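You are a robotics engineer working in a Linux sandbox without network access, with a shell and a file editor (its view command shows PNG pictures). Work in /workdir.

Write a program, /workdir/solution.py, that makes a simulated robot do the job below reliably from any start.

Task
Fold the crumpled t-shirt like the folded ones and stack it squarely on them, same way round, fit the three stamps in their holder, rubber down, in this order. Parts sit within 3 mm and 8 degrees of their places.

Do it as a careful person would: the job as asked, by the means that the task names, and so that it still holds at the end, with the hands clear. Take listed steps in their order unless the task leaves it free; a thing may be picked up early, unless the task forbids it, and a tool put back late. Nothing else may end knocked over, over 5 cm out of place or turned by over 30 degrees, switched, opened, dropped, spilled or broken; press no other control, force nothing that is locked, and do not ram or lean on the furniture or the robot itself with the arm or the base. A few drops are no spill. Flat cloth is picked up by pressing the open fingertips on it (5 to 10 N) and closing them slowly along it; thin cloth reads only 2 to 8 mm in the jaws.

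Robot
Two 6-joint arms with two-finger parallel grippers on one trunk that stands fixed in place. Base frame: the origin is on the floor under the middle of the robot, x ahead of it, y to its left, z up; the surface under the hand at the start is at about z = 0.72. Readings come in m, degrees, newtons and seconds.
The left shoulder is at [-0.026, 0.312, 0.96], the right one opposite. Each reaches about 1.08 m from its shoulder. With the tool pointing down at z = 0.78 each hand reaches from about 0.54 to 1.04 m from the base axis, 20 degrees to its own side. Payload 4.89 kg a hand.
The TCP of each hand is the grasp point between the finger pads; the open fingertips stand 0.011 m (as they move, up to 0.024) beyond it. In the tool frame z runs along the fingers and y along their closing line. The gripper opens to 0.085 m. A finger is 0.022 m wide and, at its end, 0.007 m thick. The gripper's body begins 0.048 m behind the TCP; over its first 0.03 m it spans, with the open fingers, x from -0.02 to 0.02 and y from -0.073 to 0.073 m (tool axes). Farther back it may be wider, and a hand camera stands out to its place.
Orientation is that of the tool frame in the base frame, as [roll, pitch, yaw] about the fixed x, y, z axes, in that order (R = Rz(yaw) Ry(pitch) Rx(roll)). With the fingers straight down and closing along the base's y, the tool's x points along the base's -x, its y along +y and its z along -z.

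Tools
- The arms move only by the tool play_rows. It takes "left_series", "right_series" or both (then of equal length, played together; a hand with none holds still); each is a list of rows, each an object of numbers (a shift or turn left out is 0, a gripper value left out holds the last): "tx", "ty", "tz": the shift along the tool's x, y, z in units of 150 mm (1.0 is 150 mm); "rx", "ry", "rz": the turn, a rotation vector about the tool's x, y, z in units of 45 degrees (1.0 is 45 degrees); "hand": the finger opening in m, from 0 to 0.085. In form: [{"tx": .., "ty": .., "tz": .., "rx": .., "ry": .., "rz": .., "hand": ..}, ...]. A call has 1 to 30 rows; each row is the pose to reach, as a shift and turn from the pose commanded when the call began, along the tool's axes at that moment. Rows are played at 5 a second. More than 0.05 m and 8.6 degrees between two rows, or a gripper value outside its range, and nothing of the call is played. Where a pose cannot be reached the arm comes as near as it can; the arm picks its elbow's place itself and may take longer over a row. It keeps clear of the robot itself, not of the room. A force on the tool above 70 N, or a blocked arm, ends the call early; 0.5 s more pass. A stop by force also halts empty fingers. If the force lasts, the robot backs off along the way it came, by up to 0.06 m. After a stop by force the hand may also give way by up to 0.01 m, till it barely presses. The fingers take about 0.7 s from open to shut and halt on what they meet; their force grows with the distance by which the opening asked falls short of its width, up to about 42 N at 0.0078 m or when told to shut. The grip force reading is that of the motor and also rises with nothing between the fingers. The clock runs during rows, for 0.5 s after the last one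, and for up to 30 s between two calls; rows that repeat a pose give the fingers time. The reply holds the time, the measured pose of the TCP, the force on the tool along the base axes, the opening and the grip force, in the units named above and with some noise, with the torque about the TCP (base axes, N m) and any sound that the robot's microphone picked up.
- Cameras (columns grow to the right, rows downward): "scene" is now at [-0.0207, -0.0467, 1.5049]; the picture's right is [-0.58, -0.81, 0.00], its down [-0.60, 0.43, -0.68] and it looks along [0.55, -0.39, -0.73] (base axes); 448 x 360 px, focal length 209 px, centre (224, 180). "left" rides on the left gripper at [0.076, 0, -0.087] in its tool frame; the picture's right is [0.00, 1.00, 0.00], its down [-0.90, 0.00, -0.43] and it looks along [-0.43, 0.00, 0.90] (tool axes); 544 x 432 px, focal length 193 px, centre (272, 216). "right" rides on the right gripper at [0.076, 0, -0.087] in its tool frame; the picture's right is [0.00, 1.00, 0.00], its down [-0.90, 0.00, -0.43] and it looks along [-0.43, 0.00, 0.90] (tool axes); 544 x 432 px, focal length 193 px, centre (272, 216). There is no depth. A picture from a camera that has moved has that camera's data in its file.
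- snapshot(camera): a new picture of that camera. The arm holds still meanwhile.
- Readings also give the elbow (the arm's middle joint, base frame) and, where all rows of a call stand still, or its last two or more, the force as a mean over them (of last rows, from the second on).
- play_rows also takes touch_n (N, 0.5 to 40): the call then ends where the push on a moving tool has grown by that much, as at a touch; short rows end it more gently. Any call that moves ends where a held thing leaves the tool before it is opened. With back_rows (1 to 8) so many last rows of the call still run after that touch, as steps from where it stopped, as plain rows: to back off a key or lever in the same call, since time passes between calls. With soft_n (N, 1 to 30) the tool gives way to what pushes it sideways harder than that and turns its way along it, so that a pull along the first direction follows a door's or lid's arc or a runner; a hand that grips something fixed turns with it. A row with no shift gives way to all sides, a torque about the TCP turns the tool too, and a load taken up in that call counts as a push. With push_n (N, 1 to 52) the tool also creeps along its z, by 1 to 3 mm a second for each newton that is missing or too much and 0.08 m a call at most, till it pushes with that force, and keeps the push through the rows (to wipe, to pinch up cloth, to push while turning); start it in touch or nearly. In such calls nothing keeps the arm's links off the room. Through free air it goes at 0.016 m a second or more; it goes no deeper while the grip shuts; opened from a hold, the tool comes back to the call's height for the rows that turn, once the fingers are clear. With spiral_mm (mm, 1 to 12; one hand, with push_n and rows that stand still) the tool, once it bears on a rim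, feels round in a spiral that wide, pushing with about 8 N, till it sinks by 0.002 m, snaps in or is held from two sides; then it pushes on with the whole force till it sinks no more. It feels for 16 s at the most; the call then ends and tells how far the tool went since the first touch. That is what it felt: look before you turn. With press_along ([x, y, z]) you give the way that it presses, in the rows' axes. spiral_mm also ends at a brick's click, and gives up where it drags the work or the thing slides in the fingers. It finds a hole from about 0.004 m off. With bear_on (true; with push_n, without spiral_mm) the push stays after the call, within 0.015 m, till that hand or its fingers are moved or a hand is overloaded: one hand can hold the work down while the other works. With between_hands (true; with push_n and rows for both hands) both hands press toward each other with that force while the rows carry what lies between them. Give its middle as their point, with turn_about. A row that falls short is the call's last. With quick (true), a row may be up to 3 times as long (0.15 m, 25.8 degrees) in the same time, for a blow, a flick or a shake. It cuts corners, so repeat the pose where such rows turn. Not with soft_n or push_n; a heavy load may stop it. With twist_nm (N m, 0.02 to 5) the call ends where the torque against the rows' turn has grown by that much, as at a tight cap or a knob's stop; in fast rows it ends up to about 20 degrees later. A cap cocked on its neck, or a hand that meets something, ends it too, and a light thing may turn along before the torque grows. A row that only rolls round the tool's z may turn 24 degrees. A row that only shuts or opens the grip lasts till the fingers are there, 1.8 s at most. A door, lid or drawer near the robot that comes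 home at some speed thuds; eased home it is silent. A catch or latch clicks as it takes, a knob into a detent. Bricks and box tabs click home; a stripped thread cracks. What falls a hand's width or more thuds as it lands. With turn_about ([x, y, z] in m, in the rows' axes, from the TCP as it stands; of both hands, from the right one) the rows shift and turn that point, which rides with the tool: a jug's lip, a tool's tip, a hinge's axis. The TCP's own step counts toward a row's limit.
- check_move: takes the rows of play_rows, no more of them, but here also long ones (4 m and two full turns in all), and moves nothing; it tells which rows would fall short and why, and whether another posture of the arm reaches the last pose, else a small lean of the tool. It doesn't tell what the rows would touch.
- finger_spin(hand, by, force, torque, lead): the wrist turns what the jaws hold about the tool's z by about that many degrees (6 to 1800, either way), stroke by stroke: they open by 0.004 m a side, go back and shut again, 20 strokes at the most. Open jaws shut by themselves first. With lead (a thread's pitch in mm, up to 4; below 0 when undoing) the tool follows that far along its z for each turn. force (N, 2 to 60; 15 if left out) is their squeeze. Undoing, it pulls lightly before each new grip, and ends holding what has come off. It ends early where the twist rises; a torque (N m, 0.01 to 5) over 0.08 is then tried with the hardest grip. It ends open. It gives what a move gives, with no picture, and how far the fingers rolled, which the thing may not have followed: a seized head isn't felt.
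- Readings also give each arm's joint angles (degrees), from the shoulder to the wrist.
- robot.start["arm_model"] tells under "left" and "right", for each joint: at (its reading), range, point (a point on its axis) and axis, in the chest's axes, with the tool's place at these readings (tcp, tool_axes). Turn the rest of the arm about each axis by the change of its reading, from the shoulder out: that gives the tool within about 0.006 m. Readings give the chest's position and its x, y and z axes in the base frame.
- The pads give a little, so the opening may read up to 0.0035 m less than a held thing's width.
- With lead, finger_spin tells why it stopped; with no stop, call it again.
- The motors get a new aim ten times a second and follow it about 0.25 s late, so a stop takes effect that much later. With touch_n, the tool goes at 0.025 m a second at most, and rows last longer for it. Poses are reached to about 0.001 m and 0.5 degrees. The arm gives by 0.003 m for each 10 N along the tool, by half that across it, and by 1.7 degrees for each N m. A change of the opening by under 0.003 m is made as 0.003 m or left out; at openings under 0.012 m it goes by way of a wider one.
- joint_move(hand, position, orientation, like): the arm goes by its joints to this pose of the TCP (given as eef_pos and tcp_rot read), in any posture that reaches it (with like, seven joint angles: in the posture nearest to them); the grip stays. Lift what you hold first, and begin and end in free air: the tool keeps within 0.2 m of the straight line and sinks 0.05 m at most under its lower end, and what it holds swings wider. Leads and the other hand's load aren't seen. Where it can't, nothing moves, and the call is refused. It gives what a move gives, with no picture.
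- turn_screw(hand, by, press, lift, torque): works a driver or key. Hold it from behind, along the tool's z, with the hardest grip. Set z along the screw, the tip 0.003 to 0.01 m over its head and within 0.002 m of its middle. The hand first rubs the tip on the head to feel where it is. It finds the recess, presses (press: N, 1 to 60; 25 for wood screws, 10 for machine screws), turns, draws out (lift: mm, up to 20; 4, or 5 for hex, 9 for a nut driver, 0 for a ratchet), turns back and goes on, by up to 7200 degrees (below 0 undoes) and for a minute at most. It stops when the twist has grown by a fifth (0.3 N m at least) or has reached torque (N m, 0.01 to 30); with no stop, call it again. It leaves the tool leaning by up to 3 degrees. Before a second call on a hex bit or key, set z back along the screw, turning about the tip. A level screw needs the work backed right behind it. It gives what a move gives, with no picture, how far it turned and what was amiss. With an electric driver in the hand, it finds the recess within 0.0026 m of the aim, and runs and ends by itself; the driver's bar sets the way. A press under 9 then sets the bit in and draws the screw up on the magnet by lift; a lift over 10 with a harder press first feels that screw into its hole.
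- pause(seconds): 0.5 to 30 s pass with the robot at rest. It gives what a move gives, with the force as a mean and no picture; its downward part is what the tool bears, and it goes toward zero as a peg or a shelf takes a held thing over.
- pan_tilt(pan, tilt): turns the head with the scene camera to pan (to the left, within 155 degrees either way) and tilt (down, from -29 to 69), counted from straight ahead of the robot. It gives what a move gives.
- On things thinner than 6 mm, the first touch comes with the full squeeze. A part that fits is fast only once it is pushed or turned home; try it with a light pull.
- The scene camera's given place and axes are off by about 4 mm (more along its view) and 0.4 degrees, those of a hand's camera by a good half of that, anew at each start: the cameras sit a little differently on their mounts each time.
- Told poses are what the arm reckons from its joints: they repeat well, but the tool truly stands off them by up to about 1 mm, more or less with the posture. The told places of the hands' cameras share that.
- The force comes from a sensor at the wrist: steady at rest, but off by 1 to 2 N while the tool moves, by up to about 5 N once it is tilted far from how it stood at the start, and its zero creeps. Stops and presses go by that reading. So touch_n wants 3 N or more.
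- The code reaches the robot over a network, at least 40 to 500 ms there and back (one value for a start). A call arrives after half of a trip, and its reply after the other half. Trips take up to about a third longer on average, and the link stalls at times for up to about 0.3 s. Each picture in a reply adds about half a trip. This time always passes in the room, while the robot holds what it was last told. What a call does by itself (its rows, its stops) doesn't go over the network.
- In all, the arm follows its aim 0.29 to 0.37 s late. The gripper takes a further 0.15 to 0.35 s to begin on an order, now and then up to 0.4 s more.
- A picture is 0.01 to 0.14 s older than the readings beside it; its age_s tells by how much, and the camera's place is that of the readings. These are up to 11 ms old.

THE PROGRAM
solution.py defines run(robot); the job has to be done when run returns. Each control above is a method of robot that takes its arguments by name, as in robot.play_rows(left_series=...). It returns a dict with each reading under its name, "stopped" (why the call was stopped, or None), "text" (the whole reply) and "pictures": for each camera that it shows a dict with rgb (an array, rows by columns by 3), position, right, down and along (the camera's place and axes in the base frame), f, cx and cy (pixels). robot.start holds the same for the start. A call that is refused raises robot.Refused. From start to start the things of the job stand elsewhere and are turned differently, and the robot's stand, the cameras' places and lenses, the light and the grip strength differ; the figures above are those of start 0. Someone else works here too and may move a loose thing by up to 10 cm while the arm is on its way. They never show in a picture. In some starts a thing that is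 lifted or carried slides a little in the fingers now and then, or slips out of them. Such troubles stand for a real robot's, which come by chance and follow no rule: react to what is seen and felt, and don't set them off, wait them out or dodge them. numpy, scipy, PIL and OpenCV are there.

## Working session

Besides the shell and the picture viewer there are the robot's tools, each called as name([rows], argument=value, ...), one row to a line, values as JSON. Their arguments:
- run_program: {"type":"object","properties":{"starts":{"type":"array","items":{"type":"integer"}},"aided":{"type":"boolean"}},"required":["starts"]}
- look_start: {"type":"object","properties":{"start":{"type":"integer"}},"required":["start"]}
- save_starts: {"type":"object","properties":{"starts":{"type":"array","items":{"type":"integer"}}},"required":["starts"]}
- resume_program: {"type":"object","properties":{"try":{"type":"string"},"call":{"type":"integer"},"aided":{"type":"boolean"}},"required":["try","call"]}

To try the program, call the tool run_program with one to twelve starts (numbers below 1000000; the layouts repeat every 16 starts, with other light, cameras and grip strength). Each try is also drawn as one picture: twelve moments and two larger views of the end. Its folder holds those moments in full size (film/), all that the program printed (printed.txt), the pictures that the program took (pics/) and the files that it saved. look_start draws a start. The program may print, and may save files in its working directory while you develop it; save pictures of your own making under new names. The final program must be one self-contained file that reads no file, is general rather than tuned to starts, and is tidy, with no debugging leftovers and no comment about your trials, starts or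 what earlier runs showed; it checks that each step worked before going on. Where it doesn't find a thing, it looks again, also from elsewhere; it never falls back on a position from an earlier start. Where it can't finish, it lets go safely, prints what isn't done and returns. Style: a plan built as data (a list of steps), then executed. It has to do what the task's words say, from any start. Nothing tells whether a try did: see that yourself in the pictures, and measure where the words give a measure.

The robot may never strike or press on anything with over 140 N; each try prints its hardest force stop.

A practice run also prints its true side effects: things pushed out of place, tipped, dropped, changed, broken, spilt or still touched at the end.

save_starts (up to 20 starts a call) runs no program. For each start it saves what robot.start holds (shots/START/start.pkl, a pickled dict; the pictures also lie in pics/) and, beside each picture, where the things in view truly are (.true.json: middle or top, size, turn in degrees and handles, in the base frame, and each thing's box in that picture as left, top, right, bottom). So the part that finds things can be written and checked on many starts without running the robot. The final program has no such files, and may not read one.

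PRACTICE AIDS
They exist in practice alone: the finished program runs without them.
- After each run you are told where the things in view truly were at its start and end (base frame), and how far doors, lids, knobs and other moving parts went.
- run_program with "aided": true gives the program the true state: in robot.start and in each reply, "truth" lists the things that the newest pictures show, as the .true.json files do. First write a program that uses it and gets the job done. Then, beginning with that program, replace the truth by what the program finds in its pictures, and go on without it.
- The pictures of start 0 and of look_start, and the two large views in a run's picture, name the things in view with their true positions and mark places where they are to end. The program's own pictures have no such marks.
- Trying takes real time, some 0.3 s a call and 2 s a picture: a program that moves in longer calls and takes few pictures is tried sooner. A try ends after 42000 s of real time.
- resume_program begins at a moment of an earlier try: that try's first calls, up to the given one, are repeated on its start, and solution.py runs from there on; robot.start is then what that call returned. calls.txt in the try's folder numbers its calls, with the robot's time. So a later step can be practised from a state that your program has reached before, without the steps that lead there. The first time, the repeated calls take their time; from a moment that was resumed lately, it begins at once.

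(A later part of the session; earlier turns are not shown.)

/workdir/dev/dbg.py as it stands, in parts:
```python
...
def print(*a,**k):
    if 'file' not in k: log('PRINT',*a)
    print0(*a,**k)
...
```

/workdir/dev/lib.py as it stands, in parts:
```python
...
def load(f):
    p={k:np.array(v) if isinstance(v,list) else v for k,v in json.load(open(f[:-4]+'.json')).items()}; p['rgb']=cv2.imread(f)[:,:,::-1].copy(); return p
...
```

run_program(starts=[64,67,70,73,78,65], aided=true)

```text
start 64: the program ran to its end; ended at 348 s after 132 calls; force stops 0; side effects: none; picture: runs/022_start64/film.png
truly, at the start (base frame, m): blue t-shirt middle [0.462, -0.886, 0.755], its own corners (two of the hem, then the upper outer ends) [[0.417, -0.899, 0.723], [0.459, -0.899, 0.721], [0.518, -0.95, 0.721], [0.425, -0.788, 0.721]], the middle of its top edge [0.512, -0.863, 0.726], 20% lying open; square stamp middle [0.444, -0.35, 0.736], turned 171.0 degrees; round stamp middle [0.57, -0.093, 0.736], turned -84.0 degrees; oblong stamp middle [0.559, -0.271, 0.736], turned -21.0 degrees; folded blue t-shirt middle [0.376, -0.15, 0.751], turned -89.0 degrees; folded blue t-shirt middle [0.387, -0.157, 0.73], turned -91.0 degrees
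truly, at the end (base frame, m): blue t-shirt middle [0.358, -0.138, 0.775], its own corners (two of the hem, then the upper outer ends) [[0.31, -0.048, 0.754], [0.476, -0.108, 0.77], [0.416, -0.12, 0.774], [0.309, -0.02, 0.726]], the middle of its top edge [0.348, -0.077, 0.789], 27% lying open; square stamp middle [0.444, -0.35, 0.736], turned 171.0 degrees; round stamp middle [0.57, -0.093, 0.736], turned -84.0 degrees; oblong stamp middle [0.559, -0.271, 0.736], turned -21.0 degrees
All steps are done.

start 67: the program ran to its end; ended at 305 s after 103 calls; force stops 0; side effects: none; picture: runs/022_start67/film.png
truly, at the start (base frame, m): blue t-shirt middle [0.429, -0.774, 0.755], its own corners (two of the hem, then the upper outer ends) [[0.385, -0.789, 0.723], [0.427, -0.787, 0.721], [0.488, -0.835, 0.721], [0.388, -0.678, 0.721]], the middle of its top edge [0.478, -0.749, 0.727], 21% lying open; square stamp middle [0.573, -0.381, 0.736], turned 99.0 degrees; round stamp middle [0.568, -0.068, 0.736], turned -85.0 degrees; oblong stamp middle [0.571, -0.22, 0.736], turned 106.0 degrees; folded blue t-shirt middle [0.383, -0.147, 0.751], turned -89.0 degrees; folded blue t-shirt middle [0.394, -0.154, 0.73], turned -91.0 degrees
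truly, at the end (base frame, m): blue t-shirt middle [0.336, -0.072, 0.756], its own corners (two of the hem, then the upper outer ends) [[0.318, -0.2, 0.79], [0.32, -0.222, 0.763], [0.329, -0.026, 0.756], [0.39, -0.02, 0.737]], the middle of its top edge [0.349, 0.079, 0.722], 34% lying open; square stamp middle [0.573, -0.381, 0.736], turned 99.0 degrees; round stamp middle [0.568, -0.068, 0.736], turned -85.0 degrees; oblong stamp middle [0.571, -0.22, 0.736], turned 106.0 degrees
All steps are done.

start 70: the program ran to its end; ended at 620 s after 205 calls; force stops 0; side effects: none; picture: runs/022_start70/film.png
truly, at the start (base frame, m): blue t-shirt middle [0.852, -0.318, 0.755], its own corners (two of the hem, then the upper outer ends) [[0.816, -0.346, 0.723], [0.854, -0.331, 0.721], [0.928, -0.357, 0.721], [0.783, -0.24, 0.721]], the middle of its top edge [0.891, -0.279, 0.726], 21% lying open; square stamp middle [0.684, 0.273, 0.736], turned -48.0 degrees; round stamp middle [0.445, 0.363, 0.736], turned -51.0 degrees; oblong stamp middle [0.535, 0.168, 0.736], turned -61.0 degrees; folded blue t-shirt middle [0.339, 0.203, 0.751], turned -44.0 degrees; folded blue t-shirt middle [0.352, 0.205, 0.73], turned -46.0 degrees
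truly, at the end (base frame, m): blue t-shirt middle [0.352, 0.159, 0.766], its own corners (two of the hem, then the upper outer ends) [[0.475, 0.125, 0.73], [0.441, 0.021, 0.725], [0.316, 0.257, 0.767], [0.414, 0.255, 0.767]], the middle of its top edge [0.367, 0.277, 0.772], 32% lying open; square stamp middle [0.524, 0.576, 0.736], turned -44.0 degrees; round stamp middle [0.445, 0.363, 0.736], turned -51.0 degrees; oblong stamp middle [0.428, 0.573, 0.736], turned -45.0 degrees
make room to fold: the stamp does not go down into its place
All steps are done.

start 73: the program ran to its end; ended at 771 s after 247 calls; force stops 1, the hardest at 70 N; side effects: pt tee is still touched; picture: runs/022_start73/film.png
truly, at the start (base frame, m): blue t-shirt middle [0.364, -0.062, 0.755], its own corners (two of the hem, then the upper outer ends) [[0.318, -0.063, 0.723], [0.358, -0.074, 0.721], [0.402, -0.139, 0.721], [0.355, 0.042, 0.721]], the middle of its top edge [0.418, -0.053, 0.726], 21% lying open; square stamp middle [0.424, 0.517, 0.736], turned -64.0 degrees; round stamp middle [0.523, 0.738, 0.736], turned -113.0 degrees; oblong stamp middle [0.55, 0.418, 0.736], turned 35.0 degrees; folded blue t-shirt middle [0.333, 0.703, 0.751], turned -89.0 degrees; folded blue t-shirt middle [0.344, 0.696, 0.73], turned -91.0 degrees; gift crate leaflet middle [0.641, -0.23, 0.853], turned 90.0 degrees
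truly, at the end (base frame, m): blue t-shirt middle [0.369, 0.055, 0.977], its own corners (two of the hem, then the upper outer ends) [[0.492, 0.009, 0.783], [0.224, 0.134, 0.804], [0.159, 0.123, 1.026], [0.588, -0.024, 1.069]], the middle of its top edge [0.376, 0.023, 0.944], 17% lying open; gift crate leaflet middle [0.641, -0.23, 0.853], turned 90.0 degrees; short divider middle [0.83, -0.075, 0.751], turned 180.0 degrees; short divider middle [0.83, -0.135, 0.751], turned 180.0 degrees
make room to fold: the oblong stamp is not where it was seen
spread the shirt out on its face: the fingers caught no cloth
CRASH

start 78: the program ran to its end; ended at 491 s after 162 calls; force stops 0; side effects: none; picture: runs/022_start78/film.png
truly, at the start (base frame, m): blue t-shirt middle [0.41, -0.075, 0.755], its own corners (two of the hem, then the upper outer ends) [[0.364, -0.077, 0.723], [0.404, -0.087, 0.721], [0.45, -0.151, 0.721], [0.398, 0.028, 0.721]], the middle of its top edge [0.464, -0.065, 0.726], 21% lying open; square stamp middle [0.532, 0.336, 0.736], turned -26.0 degrees; round stamp middle [0.512, 0.667, 0.736], turned -88.0 degrees; oblong stamp middle [0.52, 0.607, 0.736], turned 100.0 degrees; folded blue t-shirt middle [0.33, 0.577, 0.751], turned -86.0 degrees; folded blue t-shirt middle [0.344, 0.572, 0.73], turned -89.0 degrees
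truly, at the end (base frame, m): blue t-shirt middle [0.302, 0.57, 0.777], its own corners (two of the hem, then the upper outer ends) [[0.227, 0.685, 0.759], [0.418, 0.601, 0.779], [0.32, 0.56, 0.776], [0.25, 0.656, 0.781]], the middle of its top edge [0.373, 0.625, 0.771], 26% lying open; square stamp middle [0.716, 0.757, 0.736], turned 0.0 degrees; round stamp middle [0.512, 0.667, 0.736], turned -88.0 degrees; oblong stamp middle [0.52, 0.607, 0.736], turned 100.0 degrees
All steps are done.

start 65: the program ran to its end; ended at 313 s after 124 calls; force stops 0; side effects: none; picture: runs/022_start65/film.png
truly, at the start (base frame, m): blue t-shirt middle [0.362, -0.058, 0.755], its own corners (two of the hem, then the upper outer ends) [[0.321, -0.079, 0.723], [0.362, -0.072, 0.721], [0.43, -0.11, 0.721], [0.308, 0.031, 0.721]], the middle of its top edge [0.407, -0.027, 0.727], 21% lying open; square stamp middle [0.479, 0.431, 0.736], turned 176.0 degrees; round stamp middle [0.515, 0.659, 0.736], turned -97.0 degrees; oblong stamp middle [0.515, 0.524, 0.736], turned 156.0 degrees; folded blue t-shirt middle [0.333, 0.603, 0.751], turned -89.0 degrees; folded blue t-shirt middle [0.344, 0.596, 0.73], turned -91.0 degrees
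truly, at the end (base frame, m): blue t-shirt middle [0.325, 0.578, 0.778], its own corners (two of the hem, then the upper outer ends) [[0.342, 0.669, 0.776], [0.424, 0.558, 0.789], [0.378, 0.538, 0.766], [0.224, 0.654, 0.76]], the middle of its top edge [0.412, 0.611, 0.777], 24% lying open; square stamp middle [0.479, 0.431, 0.736], turned 176.0 degrees; round stamp middle [0.515, 0.659, 0.736], turned -97.0 degrees; oblong stamp middle [0.515, 0.524, 0.736], turned 156.0 degrees
All steps are done.
```

```bash
cd /workdir && N=6 python dev/stk.py 22 64 67 70 78 65 && for s in 64 67 70 73 78 65; do echo == $s; grep -E "SEEN|SQUARE|NOT PACK|PRINT" runs/022_start$s/log.txt | cut -c1-170; done
```

```text
== 64
SEEN 81 folded [0.3907, 0.317, 153.5395] 0.72 x -0.225 0.009 y -0.104 0.102 thick 36 share 1.00
SEEN 93 saw [0.4869, -0.1496, 0.8301] 0.762 x -0.235 -0.013 y -0.108 0.088 thick 67 share 0.23
SEEN 102 pats [0.4869, -0.1496, 0.8301] 0.762 x -0.237 -0.013 y -0.108 0.088 thick 53 share 0.30
SQUARE False 0.022174627412124268 [-0.214 -0.012] -47.194540522288776
SEEN 112 back [0.3907, 0.317, 153.5395] 0.72 x -0.280 -0.019 y -0.124 0.097 thick 53 share 0.52
SEEN 122 plain [0.4869, -0.1496, 0.8301] 0.762 x -0.239 -0.006 y -0.110 0.125 thick 69 share 0.58
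SEEN 131 pats [0.4869, -0.1496, 0.8301] 0.762 x -0.239 -0.006 y -0.110 0.125 thick 47 share 0.59
SQUARE False 0.03310970752037973 [-0.154 -0.02 ] 63.74932752928572
PRINT All steps are done.
== 67
SEEN 81 folded [0.3883, 0.296, 159.7834] 0.72 x -0.223 0.007 y -0.096 0.095 thick 37 share 1.00
SEEN 93 plain [0.4905, -0.1427, 1.9583] 0.762 x -0.240 -0.015 y -0.081 0.194 thick 63 share 0.80
SEEN 102 pats [0.4905, -0.1427, 1.9583] 0.762 x -0.240 -0.015 y -0.082 0.194 thick 44 share 0.79
NOT PACKET
PRINT All steps are done.
== 70
PRINT make room to fold: the stamp does not go down into its place
SEEN 154 folded [0.4767, 0.0876, 164.9551] 0.72 x -0.218 0.009 y -0.103 0.096 thick 38 share 0.98
SEEN 166 saw [0.4167, 0.2807, 46.5962] 0.762 x -0.225 -0.012 y -0.106 0.088 thick 71 share 0.50
SEEN 175 pats [0.4167, 0.2807, 46.5962] 0.762 x -0.227 -0.012 y -0.106 0.087 thick 52 share 0.46
SQUARE False 0.013577721793898184 [-0.199 -0.028] -18.746896924347624
SEEN 185 back [0.4767, 0.0876, 164.9551] 0.72 x -0.214 0.123 y -0.149 0.099 thick 56 share 0.28
SEEN 195 plain [0.4167, 0.2807, 46.5962] 0.762 x -0.238 -0.009 y -0.177 0.099 thick 52 share 0.79
SEEN 204 pats [0.4167, 0.2807, 46.5962] 0.762 x -0.239 -0.010 y -0.177 0.099 thick 43 share 0.80
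SQUARE False 0.08524446369228283 [-0.154 -0.021] 9.14567318829046
PRINT All steps are done.
== 73
PRINT make room to fold: the oblong stamp is not where it was seen
PRINT spread the shirt out on its face: the fingers caught no cloth
== 78
SEEN 111 folded [0.26, 0.1293, -157.8085] 0.72 x -0.220 0.005 y -0.096 0.097 thick 39 share 0.99
SEEN 123 saw [0.4382, 0.5838, 3.2942] 0.762 x -0.234 -0.015 y -0.102 0.105 thick 64 share 0.36
SEEN 132 pats [0.4382, 0.5838, 3.2942] 0.762 x -0.235 -0.015 y -0.102 0.103 thick 46 share 0.32
SQUARE False 0.02021203168809825 [-0.206 -0.019] -13.59192750678045
SEEN 142 back [0.26, 0.1293, -157.8085] 0.72 x -0.205 0.019 y -0.114 0.122 thick 62 share 0.44
SEEN 152 plain [0.4382, 0.5838, 3.2942] 0.762 x -0.239 -0.006 y -0.120 0.110 thick 57 share 0.66
SEEN 161 pats [0.4382, 0.5838, 3.2942] 0.762 x -0.239 -0.006 y -0.120 0.112 thick 48 share 0.63
SQUARE False 0.027934082778680647 [-0.179 -0.026] 52.29475146370686
PRINT All steps are done.
== 65
SEEN 73 folded [0.279, 0.1176, -160.0341] 0.72 x -0.222 0.006 y -0.096 0.095 thick 39 share 1.00
SEEN 85 plain [0.4435, 0.605, 1.0831] 0.762 x -0.215 -0.009 y -0.125 0.087 thick 73 share 0.88
SEEN 94 pats [0.4435, 0.605, 1.0831] 0.762 x -0.218 -0.009 y -0.126 0.087 thick 52 share 0.90
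SQUARE False 0.03433652044579977 [-0.145 -0.049] 14.3512699457537
SEEN 104 back [0.279, 0.1176, -160.0341] 0.72 x -0.236 -0.010 y -0.114 0.105 thick 50 share 0.56
SEEN 114 saw [0.4435, 0.605, 1.0831] 0.762 x -0.221 0.001 y -0.127 0.092 thick 64 share 0.39
SEEN 123 pats [0.4435, 0.605, 1.0831] 0.762 x -0.225 0.006 y -0.126 0.092 thick 59 share 0.48
SQUARE False 0.03368272437320405 [-0.1   -0.046] 67.07376909690328
PRINT All steps are done.
```

View /workdir/tmp/a.png

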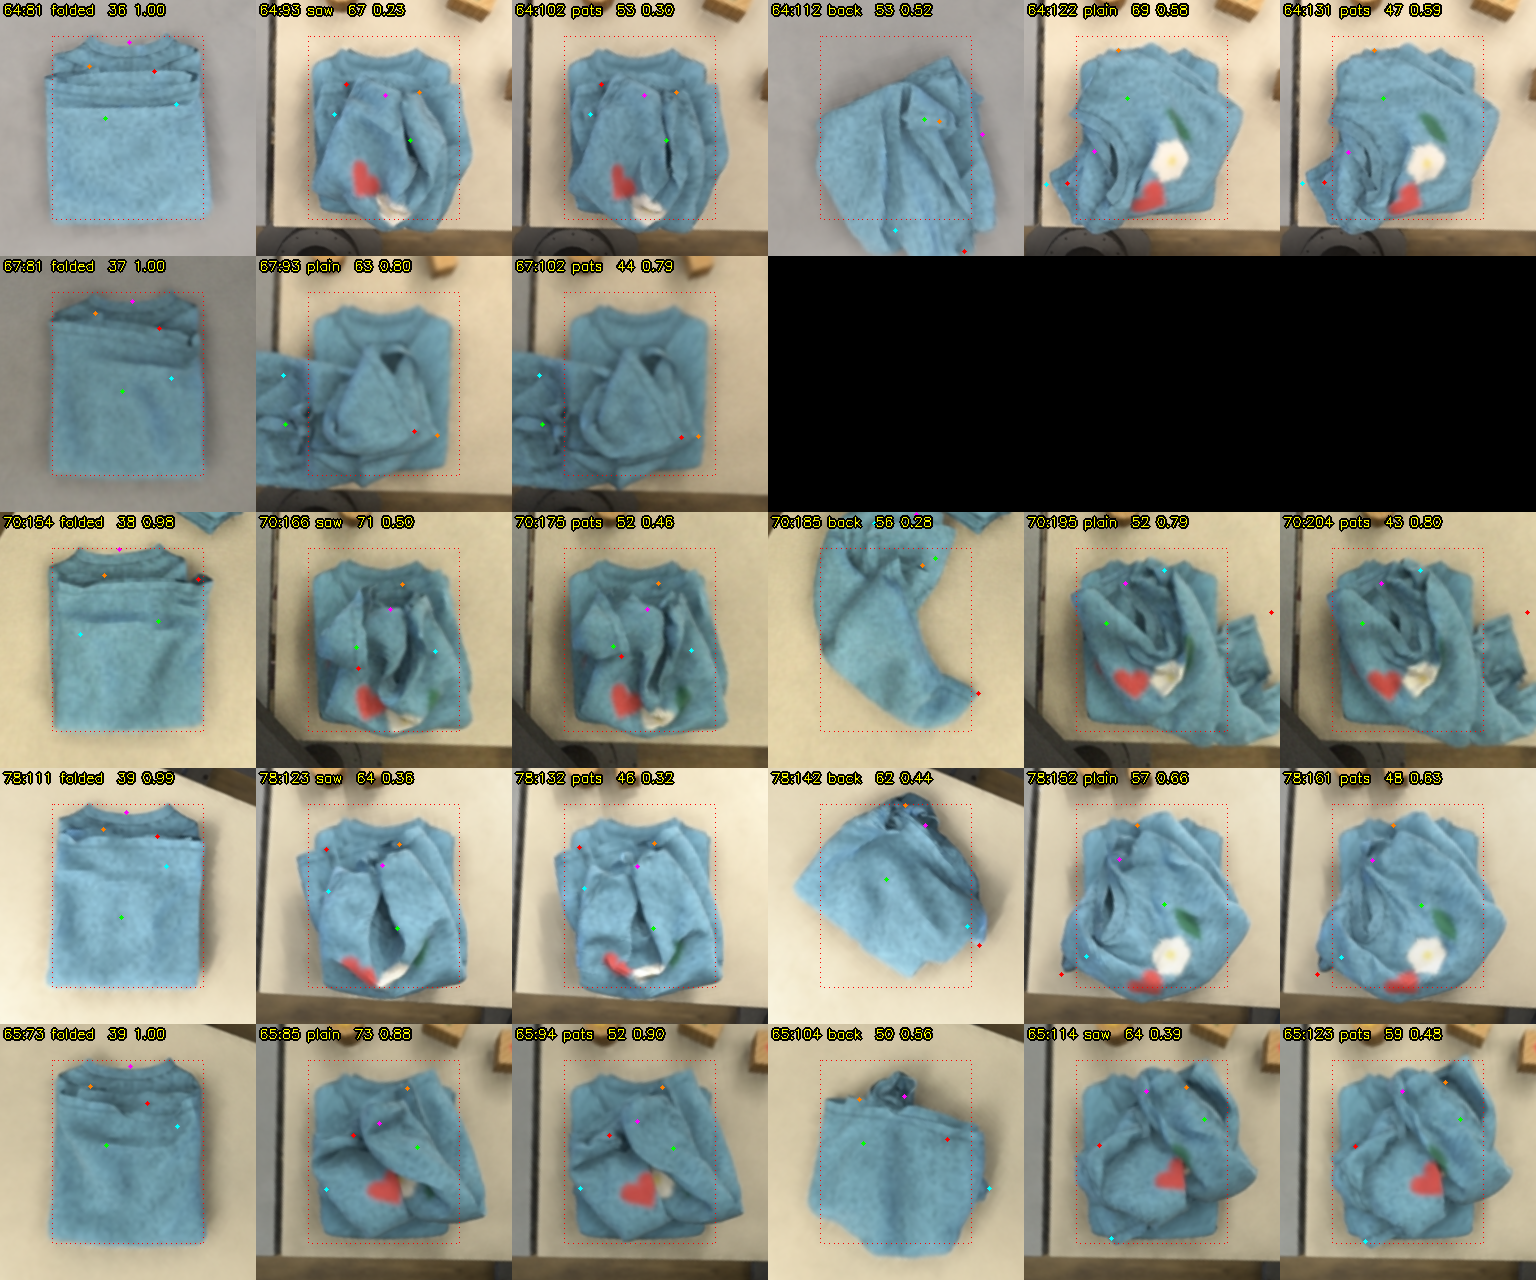

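```bash
cd /workdir
cat dev/lib.py; python - <<'E'
import pickle,json,glob,numpy as np
s=pickle.load(open('/workdir/shots/1/start.pkl','rb'))
for h in ('left','right'):
    m=s['arm_model'][h]
    print(h,{k:v for k,v in m.items() if k!='joints'} if isinstance(m,dict) else '')
    for j in (m['joints'] if isinstance(m,dict) and 'joints' in m else m): print('  ',j)
for L in range(16):
    T={}
    for f in glob.glob(f'/workdir/shots/{L}/pics/*.true.json'):
        for t in json.load(open(f))['things']:
            if not(t['name'].startswith('folded') and t['centre'][2]<.74): T[t['name']]=t
    for f in glob.glob(f'/workdir/runs/009_start{L}/true*.json'): T.update(json.load(open(f)))
    print(L,{k.replace(' t-shirt','').replace(' stamp',''):(np.round(v['centre'][:2],2).tolist(),v.get('yaw')) for k,v in T.items() if 'folded' in k or 'stamp' in k or 'holder' in k})
E
ls runs | grep 018; grep -h SEEN runs/018_start*/log.txt | cut -c1-110 | head -50
```

```text
import glob,json,sys,pickle,os,time
for f in sorted(glob.glob('/workdir/src/*.py')): exec(compile(open(f).read(),f,'exec'))
np.set_printoptions(precision=4,suppress=True,linewidth=200)
def load(f):
    p={k:np.array(v) if isinstance(v,list) else v for k,v in json.load(open(f[:-4]+'.json')).items()}; p['rgb']=cv2.imread(f)[:,:,::-1].copy(); return p
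def shot(run,s,pat): return sorted(glob.glob(f'/workdir/runs/{run:03d}_start{s}/s*{pat}*png'))
def truth(f): return json.load(open(os.path.dirname(f)+'/true'+os.path.basename(f)[1:4]+'.json'))
def up(im,k=1): 
    im=np.ascontiguousarray(np.clip(im,0,255).astype('u1')[::-1,::-1])
    if im.ndim==2: im=np.dstack([im]*3)
    return cv2.resize(im,None,fx=k,fy=k,interpolation=cv2.INTER_NEAREST if k>=1 else cv2.INTER_AREA)
def px(g,p,k=1):
    n=np.array(g.points.shape[:2]); i=(n-.5-(np.asarray(p)-g.low)/g.cell)*k
    return np.round(i[...,::-1]).astype(int)
def dots(im,g,pts,col,k=1,r=1):
    for q in px(g,np.reshape(pts,(-1,2)),k): cv2.circle(im,(int(q[0]),int(q[1])),r,col,-1)
def label(im,t,y=14): cv2.putText(im,t,(3,y),0,.45,(0,0,0),3); cv2.putText(im,t,(3,y),0,.45,(255,255,0),1); return im
def save(ims,cols,out='/workdir/tmp/a.png'):
    H=max(i.shape[0] for i in ims); W=max(i.shape[1] for i in ims)
    ims=[cv2.copyMakeBorder(i,0,H-i.shape[0],0,W-i.shape[1],0) for i in ims]
    while len(ims)%cols: ims.append(ims[0]*0)
    cv2.imwrite(out,np.vstack([np.hstack(ims[i:i+cols]) for i in range(0,len(ims),cols)])[:,:,::-1])
left {'at': [-44.2, -6.14, 0.0, 106.92, 100.78, 89.98, -44.17], 'range': [[-170.0, 170.0], [-95.0, 112.0], [0.0, 0.0], [2.0, 164.0], [-66.0, 273.0], [-170.0, 170.0], [-175.0, 175.0]], 'point': [[0.06, 0.42, 0.0], [0.1562, 0.3211, 0.0], [0.1562, 0.3211, 0.0], [0.0323, 0.3833, 0.4226], [0.3084, 0.6518, 0.3492], [0.3969, 0.5607, 0.3492], [0.4686, 0.6304, 0.2492]], 'axis': [[0.0, 0.0, -1.0], [-0.6972, 0.7169, 0.0], [0.0, 0.0, 0.0], [-0.6972, 0.7169, 0.0], [0.6972, -0.7169, 0.0], [0.7169, 0.6972, 0.0], [-0.0002, 0.0002, 1.0]], 'slides': [False, False, False, False, False, False, False], 'tcp': [0.4687, 0.6304, 0.1072], 'tool_axes': [[-1.0, -0.0005, -0.0002], [-0.0005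, 1.0, -0.0002], [0.0002, -0.0002, -1.0]]}
   at
   range
   point
   axis
   slides
   tcp
   tool_axes
right {'at': [28.69, 22.15, 0.0, 79.98, 102.2, 90.01, 28.66], 'range': [[-170.0, 170.0], [-95.0, 112.0], [0.0, 0.0], [2.0, 164.0], [-66.0, 273.0], [-170.0, 170.0], [-175.0, 175.0]], 'point': [[0.06, -0.42, 0.0], [-0.0062, -0.2989, 0.0], [-0.0062, -0.2989, 0.0], [0.1972, -0.3369, 0.3936], [0.5334, -0.153, 0.3112], [0.4725, -0.0416, 0.3112], [0.5603, 0.0065, 0.2114]], 'axis': [[0.0, 0.0, 1.0], [-0.48, 0.8773, 0.0], [0.0, 0.0, 0.0], [-0.48, 0.8773, 0.0], [0.48, -0.8773, 0.0], [-0.8773, -0.48, -0.0011], [0.0011, 0.0004, -1.0]], 'slides': [False, False, False, False, False, False, False], 'tcp': [0.5605, 0.0065, 0.0693], 'tool_axes': [[-1.0, -0.0004, -0.0011], [-0.0004, 1.0, 0.0004], [0.0011, 0.0004, -1.0]]}
   at
   range
   point
   axis
   slides
   tcp
   tool_axes
0 {'square': ([0.44, -0.35], 171.0), 'round': ([0.57, -0.09], -84.0), 'oblong': ([0.56, -0.27], -21.0), 'folded blue': ([0.38, -0.15], -89.0)}
1 {'square': ([0.48, 0.43], 176.0), 'round': ([0.52, 0.66], -97.0), 'oblong': ([0.52, 0.52], 156.0), 'folded blue': ([0.33, 0.6], -89.0)}
2 {'square': ([0.56, 0.57], -78.0), 'round': ([0.57, 0.74], -101.0), 'oblong': ([0.68, 0.46], 18.0), 'folded blue': ([0.38, 0.67], -86.0)}
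3 {'square': ([0.57, -0.38], 99.0), 'round': ([0.57, -0.07], -85.0), 'oblong': ([0.57, -0.22], 106.0), 'folded blue': ([0.38, -0.15], -89.0)}
4 {'square': ([0.49, -0.33], 167.0), 'round': ([0.58, -0.0], 61.0), 'oblong': ([0.57, -0.12], 7.0), 'folded blue': ([0.38, -0.13], -84.0)}
5 {'square': ([0.67, -0.33], 61.0), 'round': ([0.57, -0.06], -96.0), 'oblong': ([0.57, -0.21], 69.0), 'folded blue': ([0.38, -0.15], -89.0)}
6 {'square': ([0.68, 0.27], -48.0), 'round': ([0.44, 0.36], -51.0), 'oblong': ([0.54, 0.17], -61.0)}
7 {'square': ([0.62, -0.39], -40.0), 'round': ([0.57, -0.06], -93.0), 'oblong': ([0.57, -0.14], 13.0), 'folded blue': ([0.38, -0.15], -89.0)}
8 {'square': ([0.59, 0.34], -30.0), 'round': ([0.56, 0.63], -96.0), 'oblong': ([0.55, 0.5], -2.0), 'folded blue': ([0.38, 0.56], -87.0)}
9 {'square': ([0.42, 0.52], -64.0), 'round': ([0.52, 0.74], -113.0), 'oblong': ([0.55, 0.42], 35.0), 'folded blue': ([0.33, 0.7], -89.0)}
10 {'square': ([0.61, 0.46], 132.0), 'round': ([0.47, 0.74], -77.0), 'oblong': ([0.46, 0.61], -21.0), 'folded blue': ([0.28, 0.65], -89.0)}
11 {'square': ([0.61, 0.39], -104.0), 'round': ([0.56, 0.62], -83.0), 'oblong': ([0.57, 0.7], 159.0), 'folded blue': ([0.38, 0.56], -90.0)}
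12 {'square': ([0.5, 0.44], 160.0), 'round': ([0.57, 0.74], -90.0), 'oblong': ([0.58, 0.55], 137.0), 'folded blue': ([0.38, 0.65], -89.0)}
13 {'square': ([0.58, 0.48], -152.0), 'round': ([0.52, 0.74], -80.0), 'oblong': ([0.47, 0.44], -130.0), 'folded blue': ([0.33, 0.7], -89.0)}
14 {'square': ([0.53, 0.34], -26.0), 'round': ([0.51, 0.67], -88.0), 'oblong': ([0.52, 0.61], 100.0), 'folded blue': ([0.33, 0.58], -86.0)}
15 {'square': ([0.59, 0.33], 171.0), 'round': ([0.52, 0.71], -83.0), 'oblong': ([0.52, 0.52], 13.0), 'folded blue': ([0.33, 0.6], -89.0)}
018_start0
018_start11
018_start12
018_start13
018_start4
018_start9
SEEN 73 folded [0.7613, 0.4194, 39.5723] 0.72 x -0.224 0.005 y -0.093 0.132 thick 58 share 0.94
SEEN 85 saw [0.4831, -0.1474, 1.4325] 0.762 x -0.245 -0.013 y -0.086 0.099 thick 60 share 0.94
SEEN 73 folded [0.7049, 0.2961, 32.2115] 0.72 x -0.220 -0.001 y -0.097 0.094 thick 38 share 0.99
SEEN 85 oversaw [0.492, 0.6532, 0.6577] 0.762 x -0.228 -0.002 y -0.089 0.098 thick 43 share 0.92
SEEN 93 base [0.492, 0.6532, 0.6577] 0.762 x -0.216 -0.006 y -0.088 0.093 thick 51 share 0.95
SEEN 99 folded [0.5625, 0.4336, 51.2902] 0.72 x -0.215 0.011 y -0.106 0.111 thick 54 share 0.87
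SEEN 76 folded [0.7469, 0.4398, 35.1499] 0.72 x -0.215 -0.004 y -0.101 0.098 thick 61 share 0.85
SEEN 88 saw [0.493, -0.117, 6.2468] 0.762 x -0.231 -0.014 y -0.093 0.094 thick 50 share 1.00
SEEN 96 two [0.493, -0.117, 6.2468] 0.762 x -0.236 -0.014 y -0.115 0.100 thick 52 share 0.86
SEEN 73 folded [0.5421, 0.4073, 66.758] 0.72 x -0.218 -0.002 y -0.095 0.114 thick 39 share 1.00
SEEN 85 drag [0.4383, 0.7042, 0.9506] 0.762 x -0.215 -0.016 y -0.087 0.084 thick 6 share 1.00
```

```bash
cd /workdir && cat dev/e11.py; N=6 OB=0 python dev/stk.py 18 0 12 4 9 && echo built
```

```text
CAP=122
ORDERS={0:'two drag saw two wiggle buckle two',4:'saw two base two oversaw drag two',9:'drag saw wiggle buckle base oversaw drag',13:'saw drag buckle wiggle oversaw base saw',
 11:'wiggle saw drag base buckle oversaw wiggle',12:'oversaw base saw drag wiggle buckle saw'}
def vtracks(outline,z0,place,target,v):
    if v=='two': return carry_tracks(outline,z0,place,target,CARRY_HOLDS[0]),1
    z1=PILE_Z; start=pinch_pose(collar_edge(outline,0.),vec(-1,0),.05,z0); s=start[:2]; y=start[3]
    first=[start,pose(s-(.12,0),PILE_Z+.23,y,(-15,0))]
    if 'over' in v: first=[start,pose(s-(.05,0),z0+.065,y),pose(s-(.15,0),z0+.12,y,(15,0)),pose(s-(.2,0),z0+.15,y,(15,0)),pose(s-(.18,0),PILE_Z+.23,y)]
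    e=vec(-.05,0); lay=lay_track(e,y,vec(1,0),.17,20,CARRY_REST,.01,z1); lay[:3,4]=-15
    P=lambda x,z,l=-15,d=0:pose((x,d),z1+z,y,(l,0))
    if v=='drag': lay=np.array([P(-.265,.21,0),P(-.265,.115,0),P(-.2,.075,-5),P(-.12,.04,-15),lay[-1]])
    if v=='wiggle': lay=np.vstack([lay[:2],P(-.195,.125,d=.04),P(-.18,.115,d=-.04),P(-.16,.095,d=.035),P(-.14,.07,d=-.025),lay[3:]])
    if v=='buckle': lay=np.vstack([lay[:2],P(-.205,.12),P(-.185,.075),lay[3:]])
    if 'saw' in v: lay=np.vstack([lay,P(-.085,.016,-20,.008),lay[-1],P(-.085,.016,-20,-.008),lay[-1],P(-.085,.016,-20),lay[-1]])
    return chained(tracks_at([first],place),tracks_at([lay],target)),len(first)-1
def peek(work):
    p=work.pose(next(iter(work.way.poses))); work.call('pan_tilt',pan=float(np.clip(bearing(p[:2]),-70,70)),tilt=48); work.snapshot('scene')
def vcarry(work,cloth,z0,target,v):
    place=cloth.packet().place; o=unplaced(cloth.outline,place)
    for v in (v,'saw','base'):
        T,n=vtracks(o,z0,place,target,v); way=best_way(work.room,T)
        if way.margin>ENOUGH: break
    log('VARIANT',v,z0,way.margin)
    work.check_cloth_unmoved=lambda h:None; work.cloth=cloth; work.pinch(way,CARRY_SPAN)
    work.carry(*legs_of(way.poses,GENTLE,0,n),*legs_of(way.poses,.3,n,n+1))
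    if z0==TABLE_Z: peek(work)
    work.move(*legs_of(way.poses,.15,n+1)); work.release(sweep=.035); return v
def seen(work,tag,target,z1):
    c=Cloth(work.look(placed(vec(-PACKET_LENGTH/2,0),target),0.3,z1+.02,0.19,0.0015)); sh=SPY.true['blue t-shirt']; f=c.packet()
    o=unplaced(c.outline,target); log('SEEN',SPY.n,tag,target.round(4).tolist(),z1,'x %.3f %.3f y %.3f %.3f'%(o[:,0].min(),o[:,0].max(),o[:,1].min(),o[:,1].max()),'thick %.0f'%((sh['top_z']-z1)*1000),'share %.2f'%(f.share if f else 0))
    log('   corners',unplaced(np.array(sh['corners']+[sh['neck']])[:,:2],target).round(3).tolist(),SPY.true.get('folded blue t-shirt'))
    return c
def stack_shirt(work):
    cloth=find_shirt(work)
    if not is_packet(cloth): raise Spoilt("the shirt has come unfolded")
    home=cloth.packet().place; cloth=seen(work,'folded',home,TABLE_Z)
    work.pile=find_pile(work,placed(vec(-PACKET_LENGTH/2,0),work.pile)); z0=TABLE_Z
    for k,v in enumerate(ORDERS.get(LAYOUT,ORDERS[13]).split()):
        try:
            v=vcarry(work,cloth,z0,work.pile,v); z0=PILE_Z; cloth=seen(work,v,work.pile,z0)
            if not cloth.print: break
        except Setback as e: log('treat',e); work.let_go(); break
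def setup(spy):
    global LAYOUT; LAYOUT=spy.layout()
PLAN[5]=PLAN[5]._replace(action=stack_shirt); PLAN=PLAN[:6]+PLAN[-1:]
built
```

View /workdir/tmp/a.png

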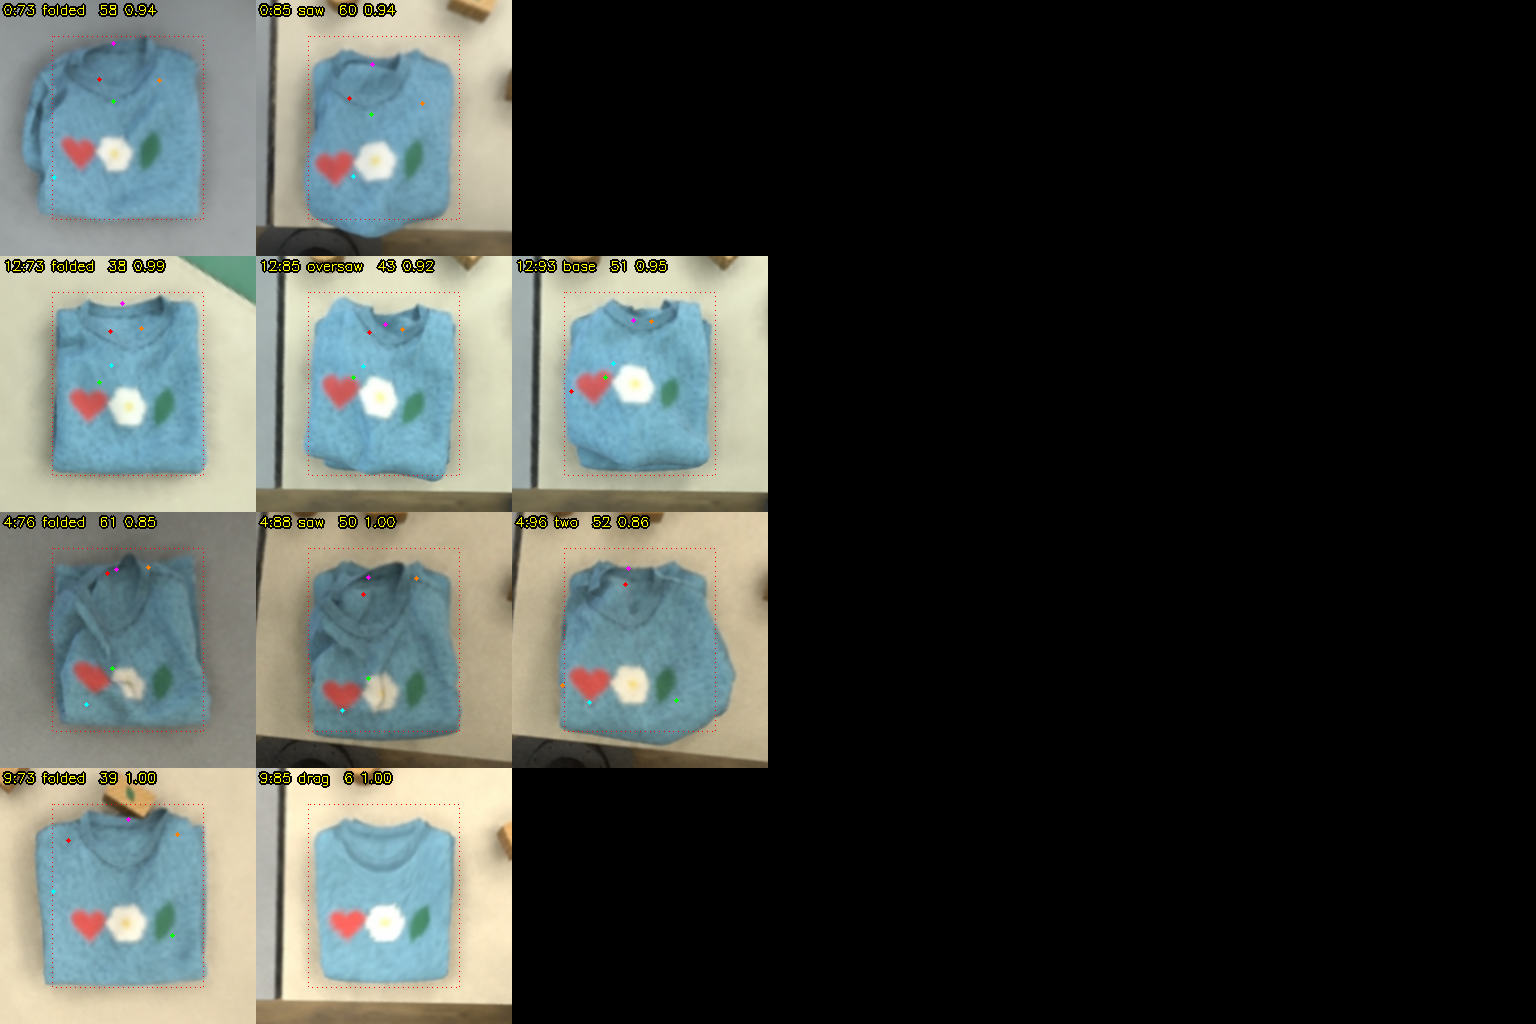

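```bash
cd /workdir && cat dev/e12.py | head -40; N=6 OB=0 python dev/stk.py 20 48 50 57 53 && echo built
```

```text
CAP=135
def pair(work,middle,z,tag):
    across=heading(work.pile[2]+90)
    for k in (-1,1): work.look(middle+k*.055*across,.2,z,.05,.01)
    log('PAIR',SPY.n,tag,middle.round(4).tolist(),z,SPY.true['blue t-shirt']['top_z'])
def seen(work,tag,target,z1):
    c=Cloth(work.look(placed(vec(-PACKET_LENGTH/2,0),target),0.3,z1+.02,0.19,0.0015)); sh=SPY.true['blue t-shirt']; f=c.packet()
    o=unplaced(c.outline,target); log('SEEN',SPY.n,tag,target.round(4).tolist(),z1,'x %.3f %.3f y %.3f %.3f'%(o[:,0].min(),o[:,0].max(),o[:,1].min(),o[:,1].max()),'thick %.0f'%((sh['top_z']-z1)*1000),'share %.2f'%(f.share if f else 0))
    log('   corners',unplaced(np.array(sh['corners']+[sh['neck']])[:,:2],target).round(3).tolist(),{k:v for k,v in sh.items() if k not in('own_corners','corners')},SPY.true.get('folded blue t-shirt'))
    pair(work,placed(vec(-PACKET_LENGTH/2,0),target),z1+.02,tag)
    return c
def stack_shirt(work):
    cloth=find_shirt(work)
    if not is_packet(cloth): raise Spoilt("the shirt has come unfolded")
    home=cloth.packet().place; cloth=seen(work,'folded',home,TABLE_Z)
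    work.pile=find_pile(work,placed(vec(-PACKET_LENGTH/2,0),work.pile)); pair(work,placed(vec(-PACKET_LENGTH/2,0),work.pile),PILE_Z,'pile')
    carry_to_pile(work,cloth,TABLE_Z); seen(work,'laid',work.pile,PILE_Z)
    pat_down(work,np.array([(-.175,0),(-.12,0),(-.065,0)])); seen(work,'pats',work.pile,PILE_Z)
def setup(spy):
    global LAYOUT,CROSS_ARC; LAYOUT=spy.layout(); CROSS_ARC=.2 if LAYOUT in(0,2,9,3) else .36; log('ARC',CROSS_ARC)
PLAN=[s._replace(action=stack_shirt) if s.name.startswith('stack') else s for s in PLAN]
built
```

View /workdir/tmp/a.png

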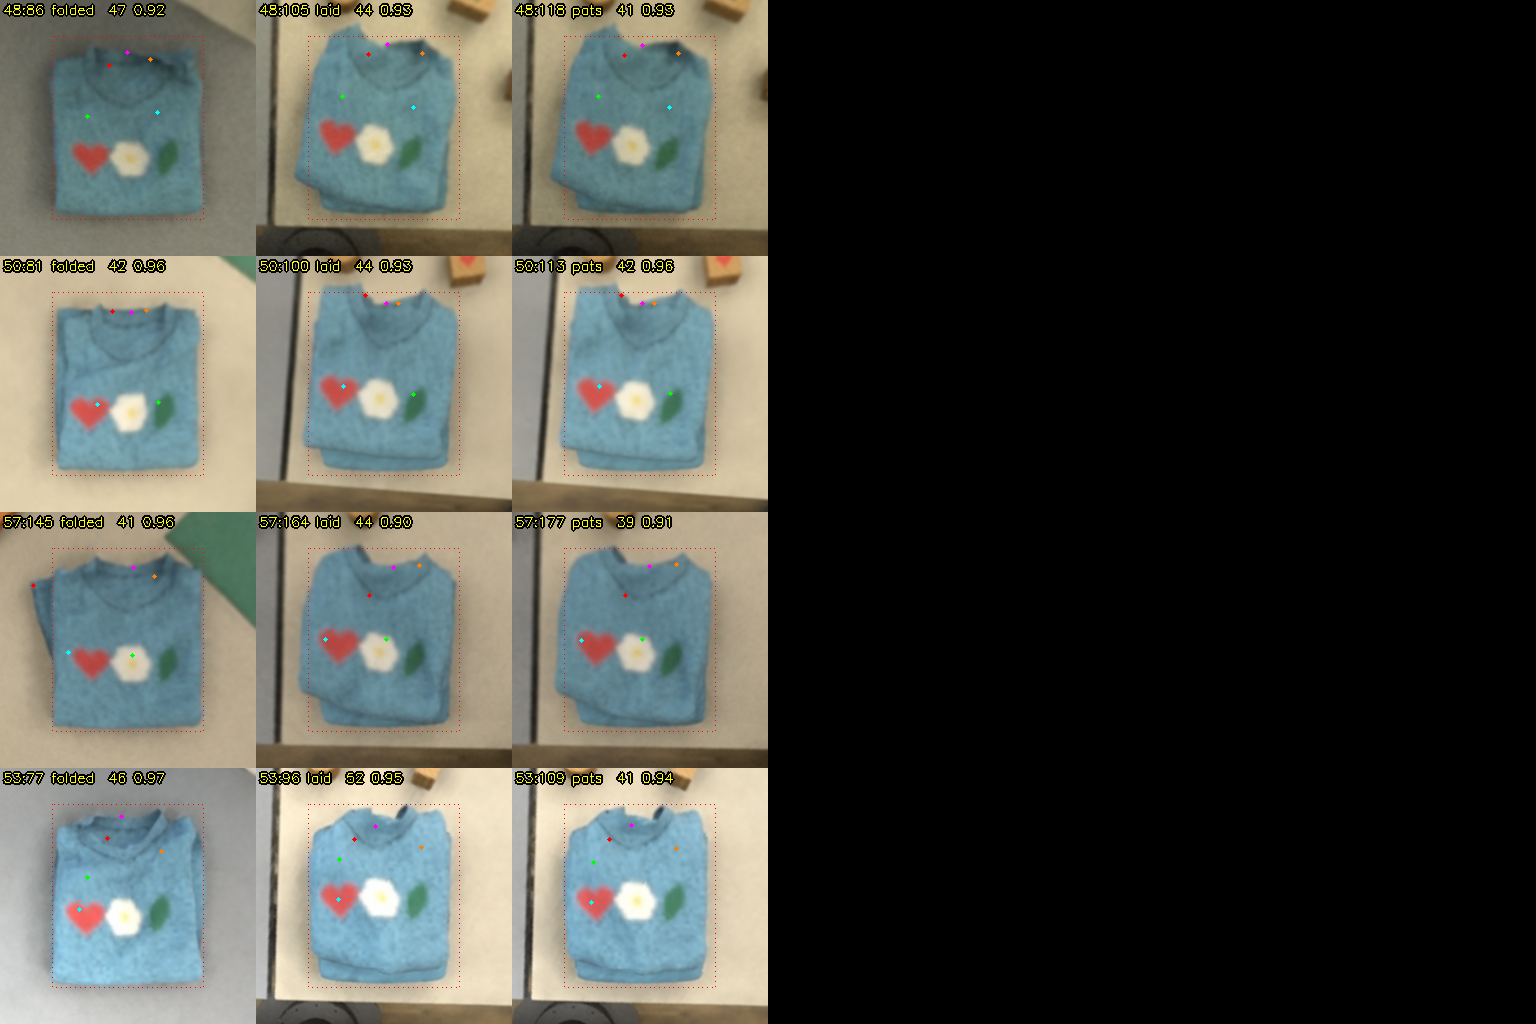

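```bash
cd /workdir && sed -n '/^CROSS/p;/^CARRY/p;/^LAY/p' tmp/src_r20/i_fold.py; sed -n '/^def cross_tracks/,/^def folding_margins/p;/^def carry_to_pile/,/^def pat_down/p' tmp/src_r20/i_fold.py; echo =======; sed -n '/^CROSS/p;/^CARRY/p;/^LAY/p' tmp/src_r21/i_fold.py; sed -n '/^def cross_tracks/,/^def folding_margins/p;/^def carry_to_pile/,/^def pat_down/p' tmp/src_r21/i_fold.py; N=5 OB=0 python dev/stk.py 21 51 55 56 63 46 38 && echo built
```

```text
CROSS_FOLD_X = -0.232
CROSS_HOLDS = (CrossHold((0.068, -0.068), 0, AMPLE), CrossHold((0.076, -0.076), 0, 0.02),
CROSS_DEPTH, CROSS_SPAN, CROSS_ARC = 0.045, 0.055, 0.2
CARRY_DEPTH, CARRY_SPAN = 0.05, 0.06
def cross_tracks(outline, hold):
    """Tracks that fold the collar end over the hem end."""
    tracks = []
    for y in hold.offsets:
        start = pinch_pose(collar_edge(outline, y), vec(-1, 0), CROSS_DEPTH)
        tracks.append(fold_track(start, vec(2 * CROSS_FOLD_X - start[0] + 0.004, 1.04 * start[1]), 0.023, 15, CROSS_ARC))
        tracks[-1][1:, 5] += hold.lean * vec(0.5, 1, 1, 1) - 6 * np.sign(y)
    return tracks


def carry_tracks(outline, z, places, pile):
    """Tracks that lift the folded shirt by its collar and lay it on the pile, for each of its places."""
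    start = pinch_pose(collar_edge(outline, 0), vec(-1, 0), CARRY_DEPTH, z)
    lift = [start, pose(start[:2] - (0.12, 0), PILE_Z + 0.23, start[3], (-15, 0))]
    lay = lay_track(vec(-0.035, 0), start[3], vec(1, 0), 0.17, 20, 0.02, 0.01, PILE_Z)
    lay[:3, 4] = -15
    return chained(tracks_at([lift], places), tracks_at([lay], pile))


def folding_margins(room, places, outline):
def carry_to_pile(work, cloth, z):
    """Lifts the folded shirt by its collar, lays it on the pile and tugs it to and fro till it lies straight."""
    place = cloth.packet().place
    way = best_way(work.room, carry_tracks(unplaced(cloth.outline, place), z, place, work.pile))
    if way.margin < BARELY:
        raise Spoilt("the folded shirt lies out of reach")
    (hand, poses), = way.poses.items()
    slack = [poses[-1] + pose(turned(vec(-0.035, y), work.pile[2]), -0.004) for y in (0.008, -0.008, 0)]
    work.cloth = cloth
    work.pinch(way, CARRY_SPAN)
    work.carry(*legs_of(way.poses, GENTLE, 0, 1), *legs_of(way.poses, 0.3, 1, 2))
    work.carry(*legs_of(way.poses, 0.15, 2), *(Leg({hand: p}, 0.15) for back in slack for p in (back, poses[-1])))
    work.release(sweep=0.035)


def pat_down(work, spots):
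=======
CROSS_FOLD_X = -0.24
CROSS_HOLDS = (CrossHold((0.068, -0.068), 0, AMPLE), CrossHold((0.076, -0.076), 0, 0.02),
CROSS_DEPTH, CROSS_SPAN, CROSS_ARC = 0.045, 0.055, 0.25
CARRY_DEPTH, CARRY_SPAN = 0.055, 0.065
LAY_X, LAY_ALLOWANCE = -0.044, vec(-0.006, 9.0)
def cross_tracks(outline, hold):
    """Tracks that fold the collar end over the hem end."""
    tracks = []
    for y in hold.offsets:
        start = pinch_pose(collar_edge(outline, y), vec(-1, 0), CROSS_DEPTH)
        tracks.append(fold_track(start, vec(2 * CROSS_FOLD_X - start[0] + 0.004, 1.04 * start[1]), 0.023, 15, CROSS_ARC))
        tracks[-1][1:, 5] += hold.lean * vec(0.5, 1, 1, 1) - 6 * np.sign(y)
    return tracks


def amended(poses, pile, aside, turn):
    """Poses over the pile, turned about its print and shifted to its left."""
    pivot = placed(vec(PRINT_X, 0), pile)
    return tracks_at(poses - pose(pivot, 0), (*pivot + aside * heading(pile[2] + 90), turn))[0, 0]


def carry_tracks(outline, z, places, pile):
    """Tracks that lift the folded shirt by its collar, lay it on the pile and tug it to and fro, for each place."""
    start = pinch_pose(collar_edge(outline, 0), vec(-1, 0), CARRY_DEPTH, z)
    lift = [start, pose(start[:2] - (0.12, 0), PILE_Z + 0.23, start[3], (-15, 0))]
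    lay = lay_track(vec(LAY_X, 0), start[3], vec(1, 0), 0.17, 20, 0.02, 0.01, PILE_Z)
    lay[:3, 4] = -15
    tugs = [p for y in (0.008, -0.008, 0) for p in (lay[-1] + pose((-0.035, y), -0.004), lay[-1])]
    return chained(tracks_at([lift], places), amended(tracks_at(np.vstack([lay, tugs]), pile), pile, *LAY_ALLOWANCE))


def folding_margins(room, places, outline):
def carry_to_pile(work, cloth, z):
    """Lifts the folded shirt onto the pile, and lays it again from the same hold while it lies askew."""
    place = cloth.packet().place
    way = best_way(work.room, carry_tracks(unplaced(cloth.outline, place), z, place, work.pile))
    if way.margin < BARELY:
        raise Spoilt("the folded shirt lies out of reach")
    (hand, poses), = way.poses.items()
    work.cloth = cloth
    work.pinch(way, CARRY_SPAN)
    work.carry(*legs_of(way.poses, GENTLE, 0, 1), *legs_of(way.poses, 0.3, 1, 2))
    lay = poses[2 * BETWEEN:]
    for lays_left in (3, 2, 1, 0):
        work.carry(*legs_of({hand: lay}, 0.15))
        try:
            off = print_off(work, held_views(work, hand, lay[-1]))
        except Setback:
            break
        better = amended(lay, work.pile, *-0.8 * np.clip(off, (-0.02, -14), (0.02, 14)))
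        if not lays_left or norm(off / (0.009, 5)) < 1 or both_margin(work.room, {hand: better}).min() < ENOUGH:
            break
        work.carry(*legs_of({hand: lay[4 * BETWEEN::-1]}, GENTLE), Leg({hand: better[0]}, 0.1))
        lay[:] = better
    work.release(sweep=0.035)


def pat_down(work):
built
```

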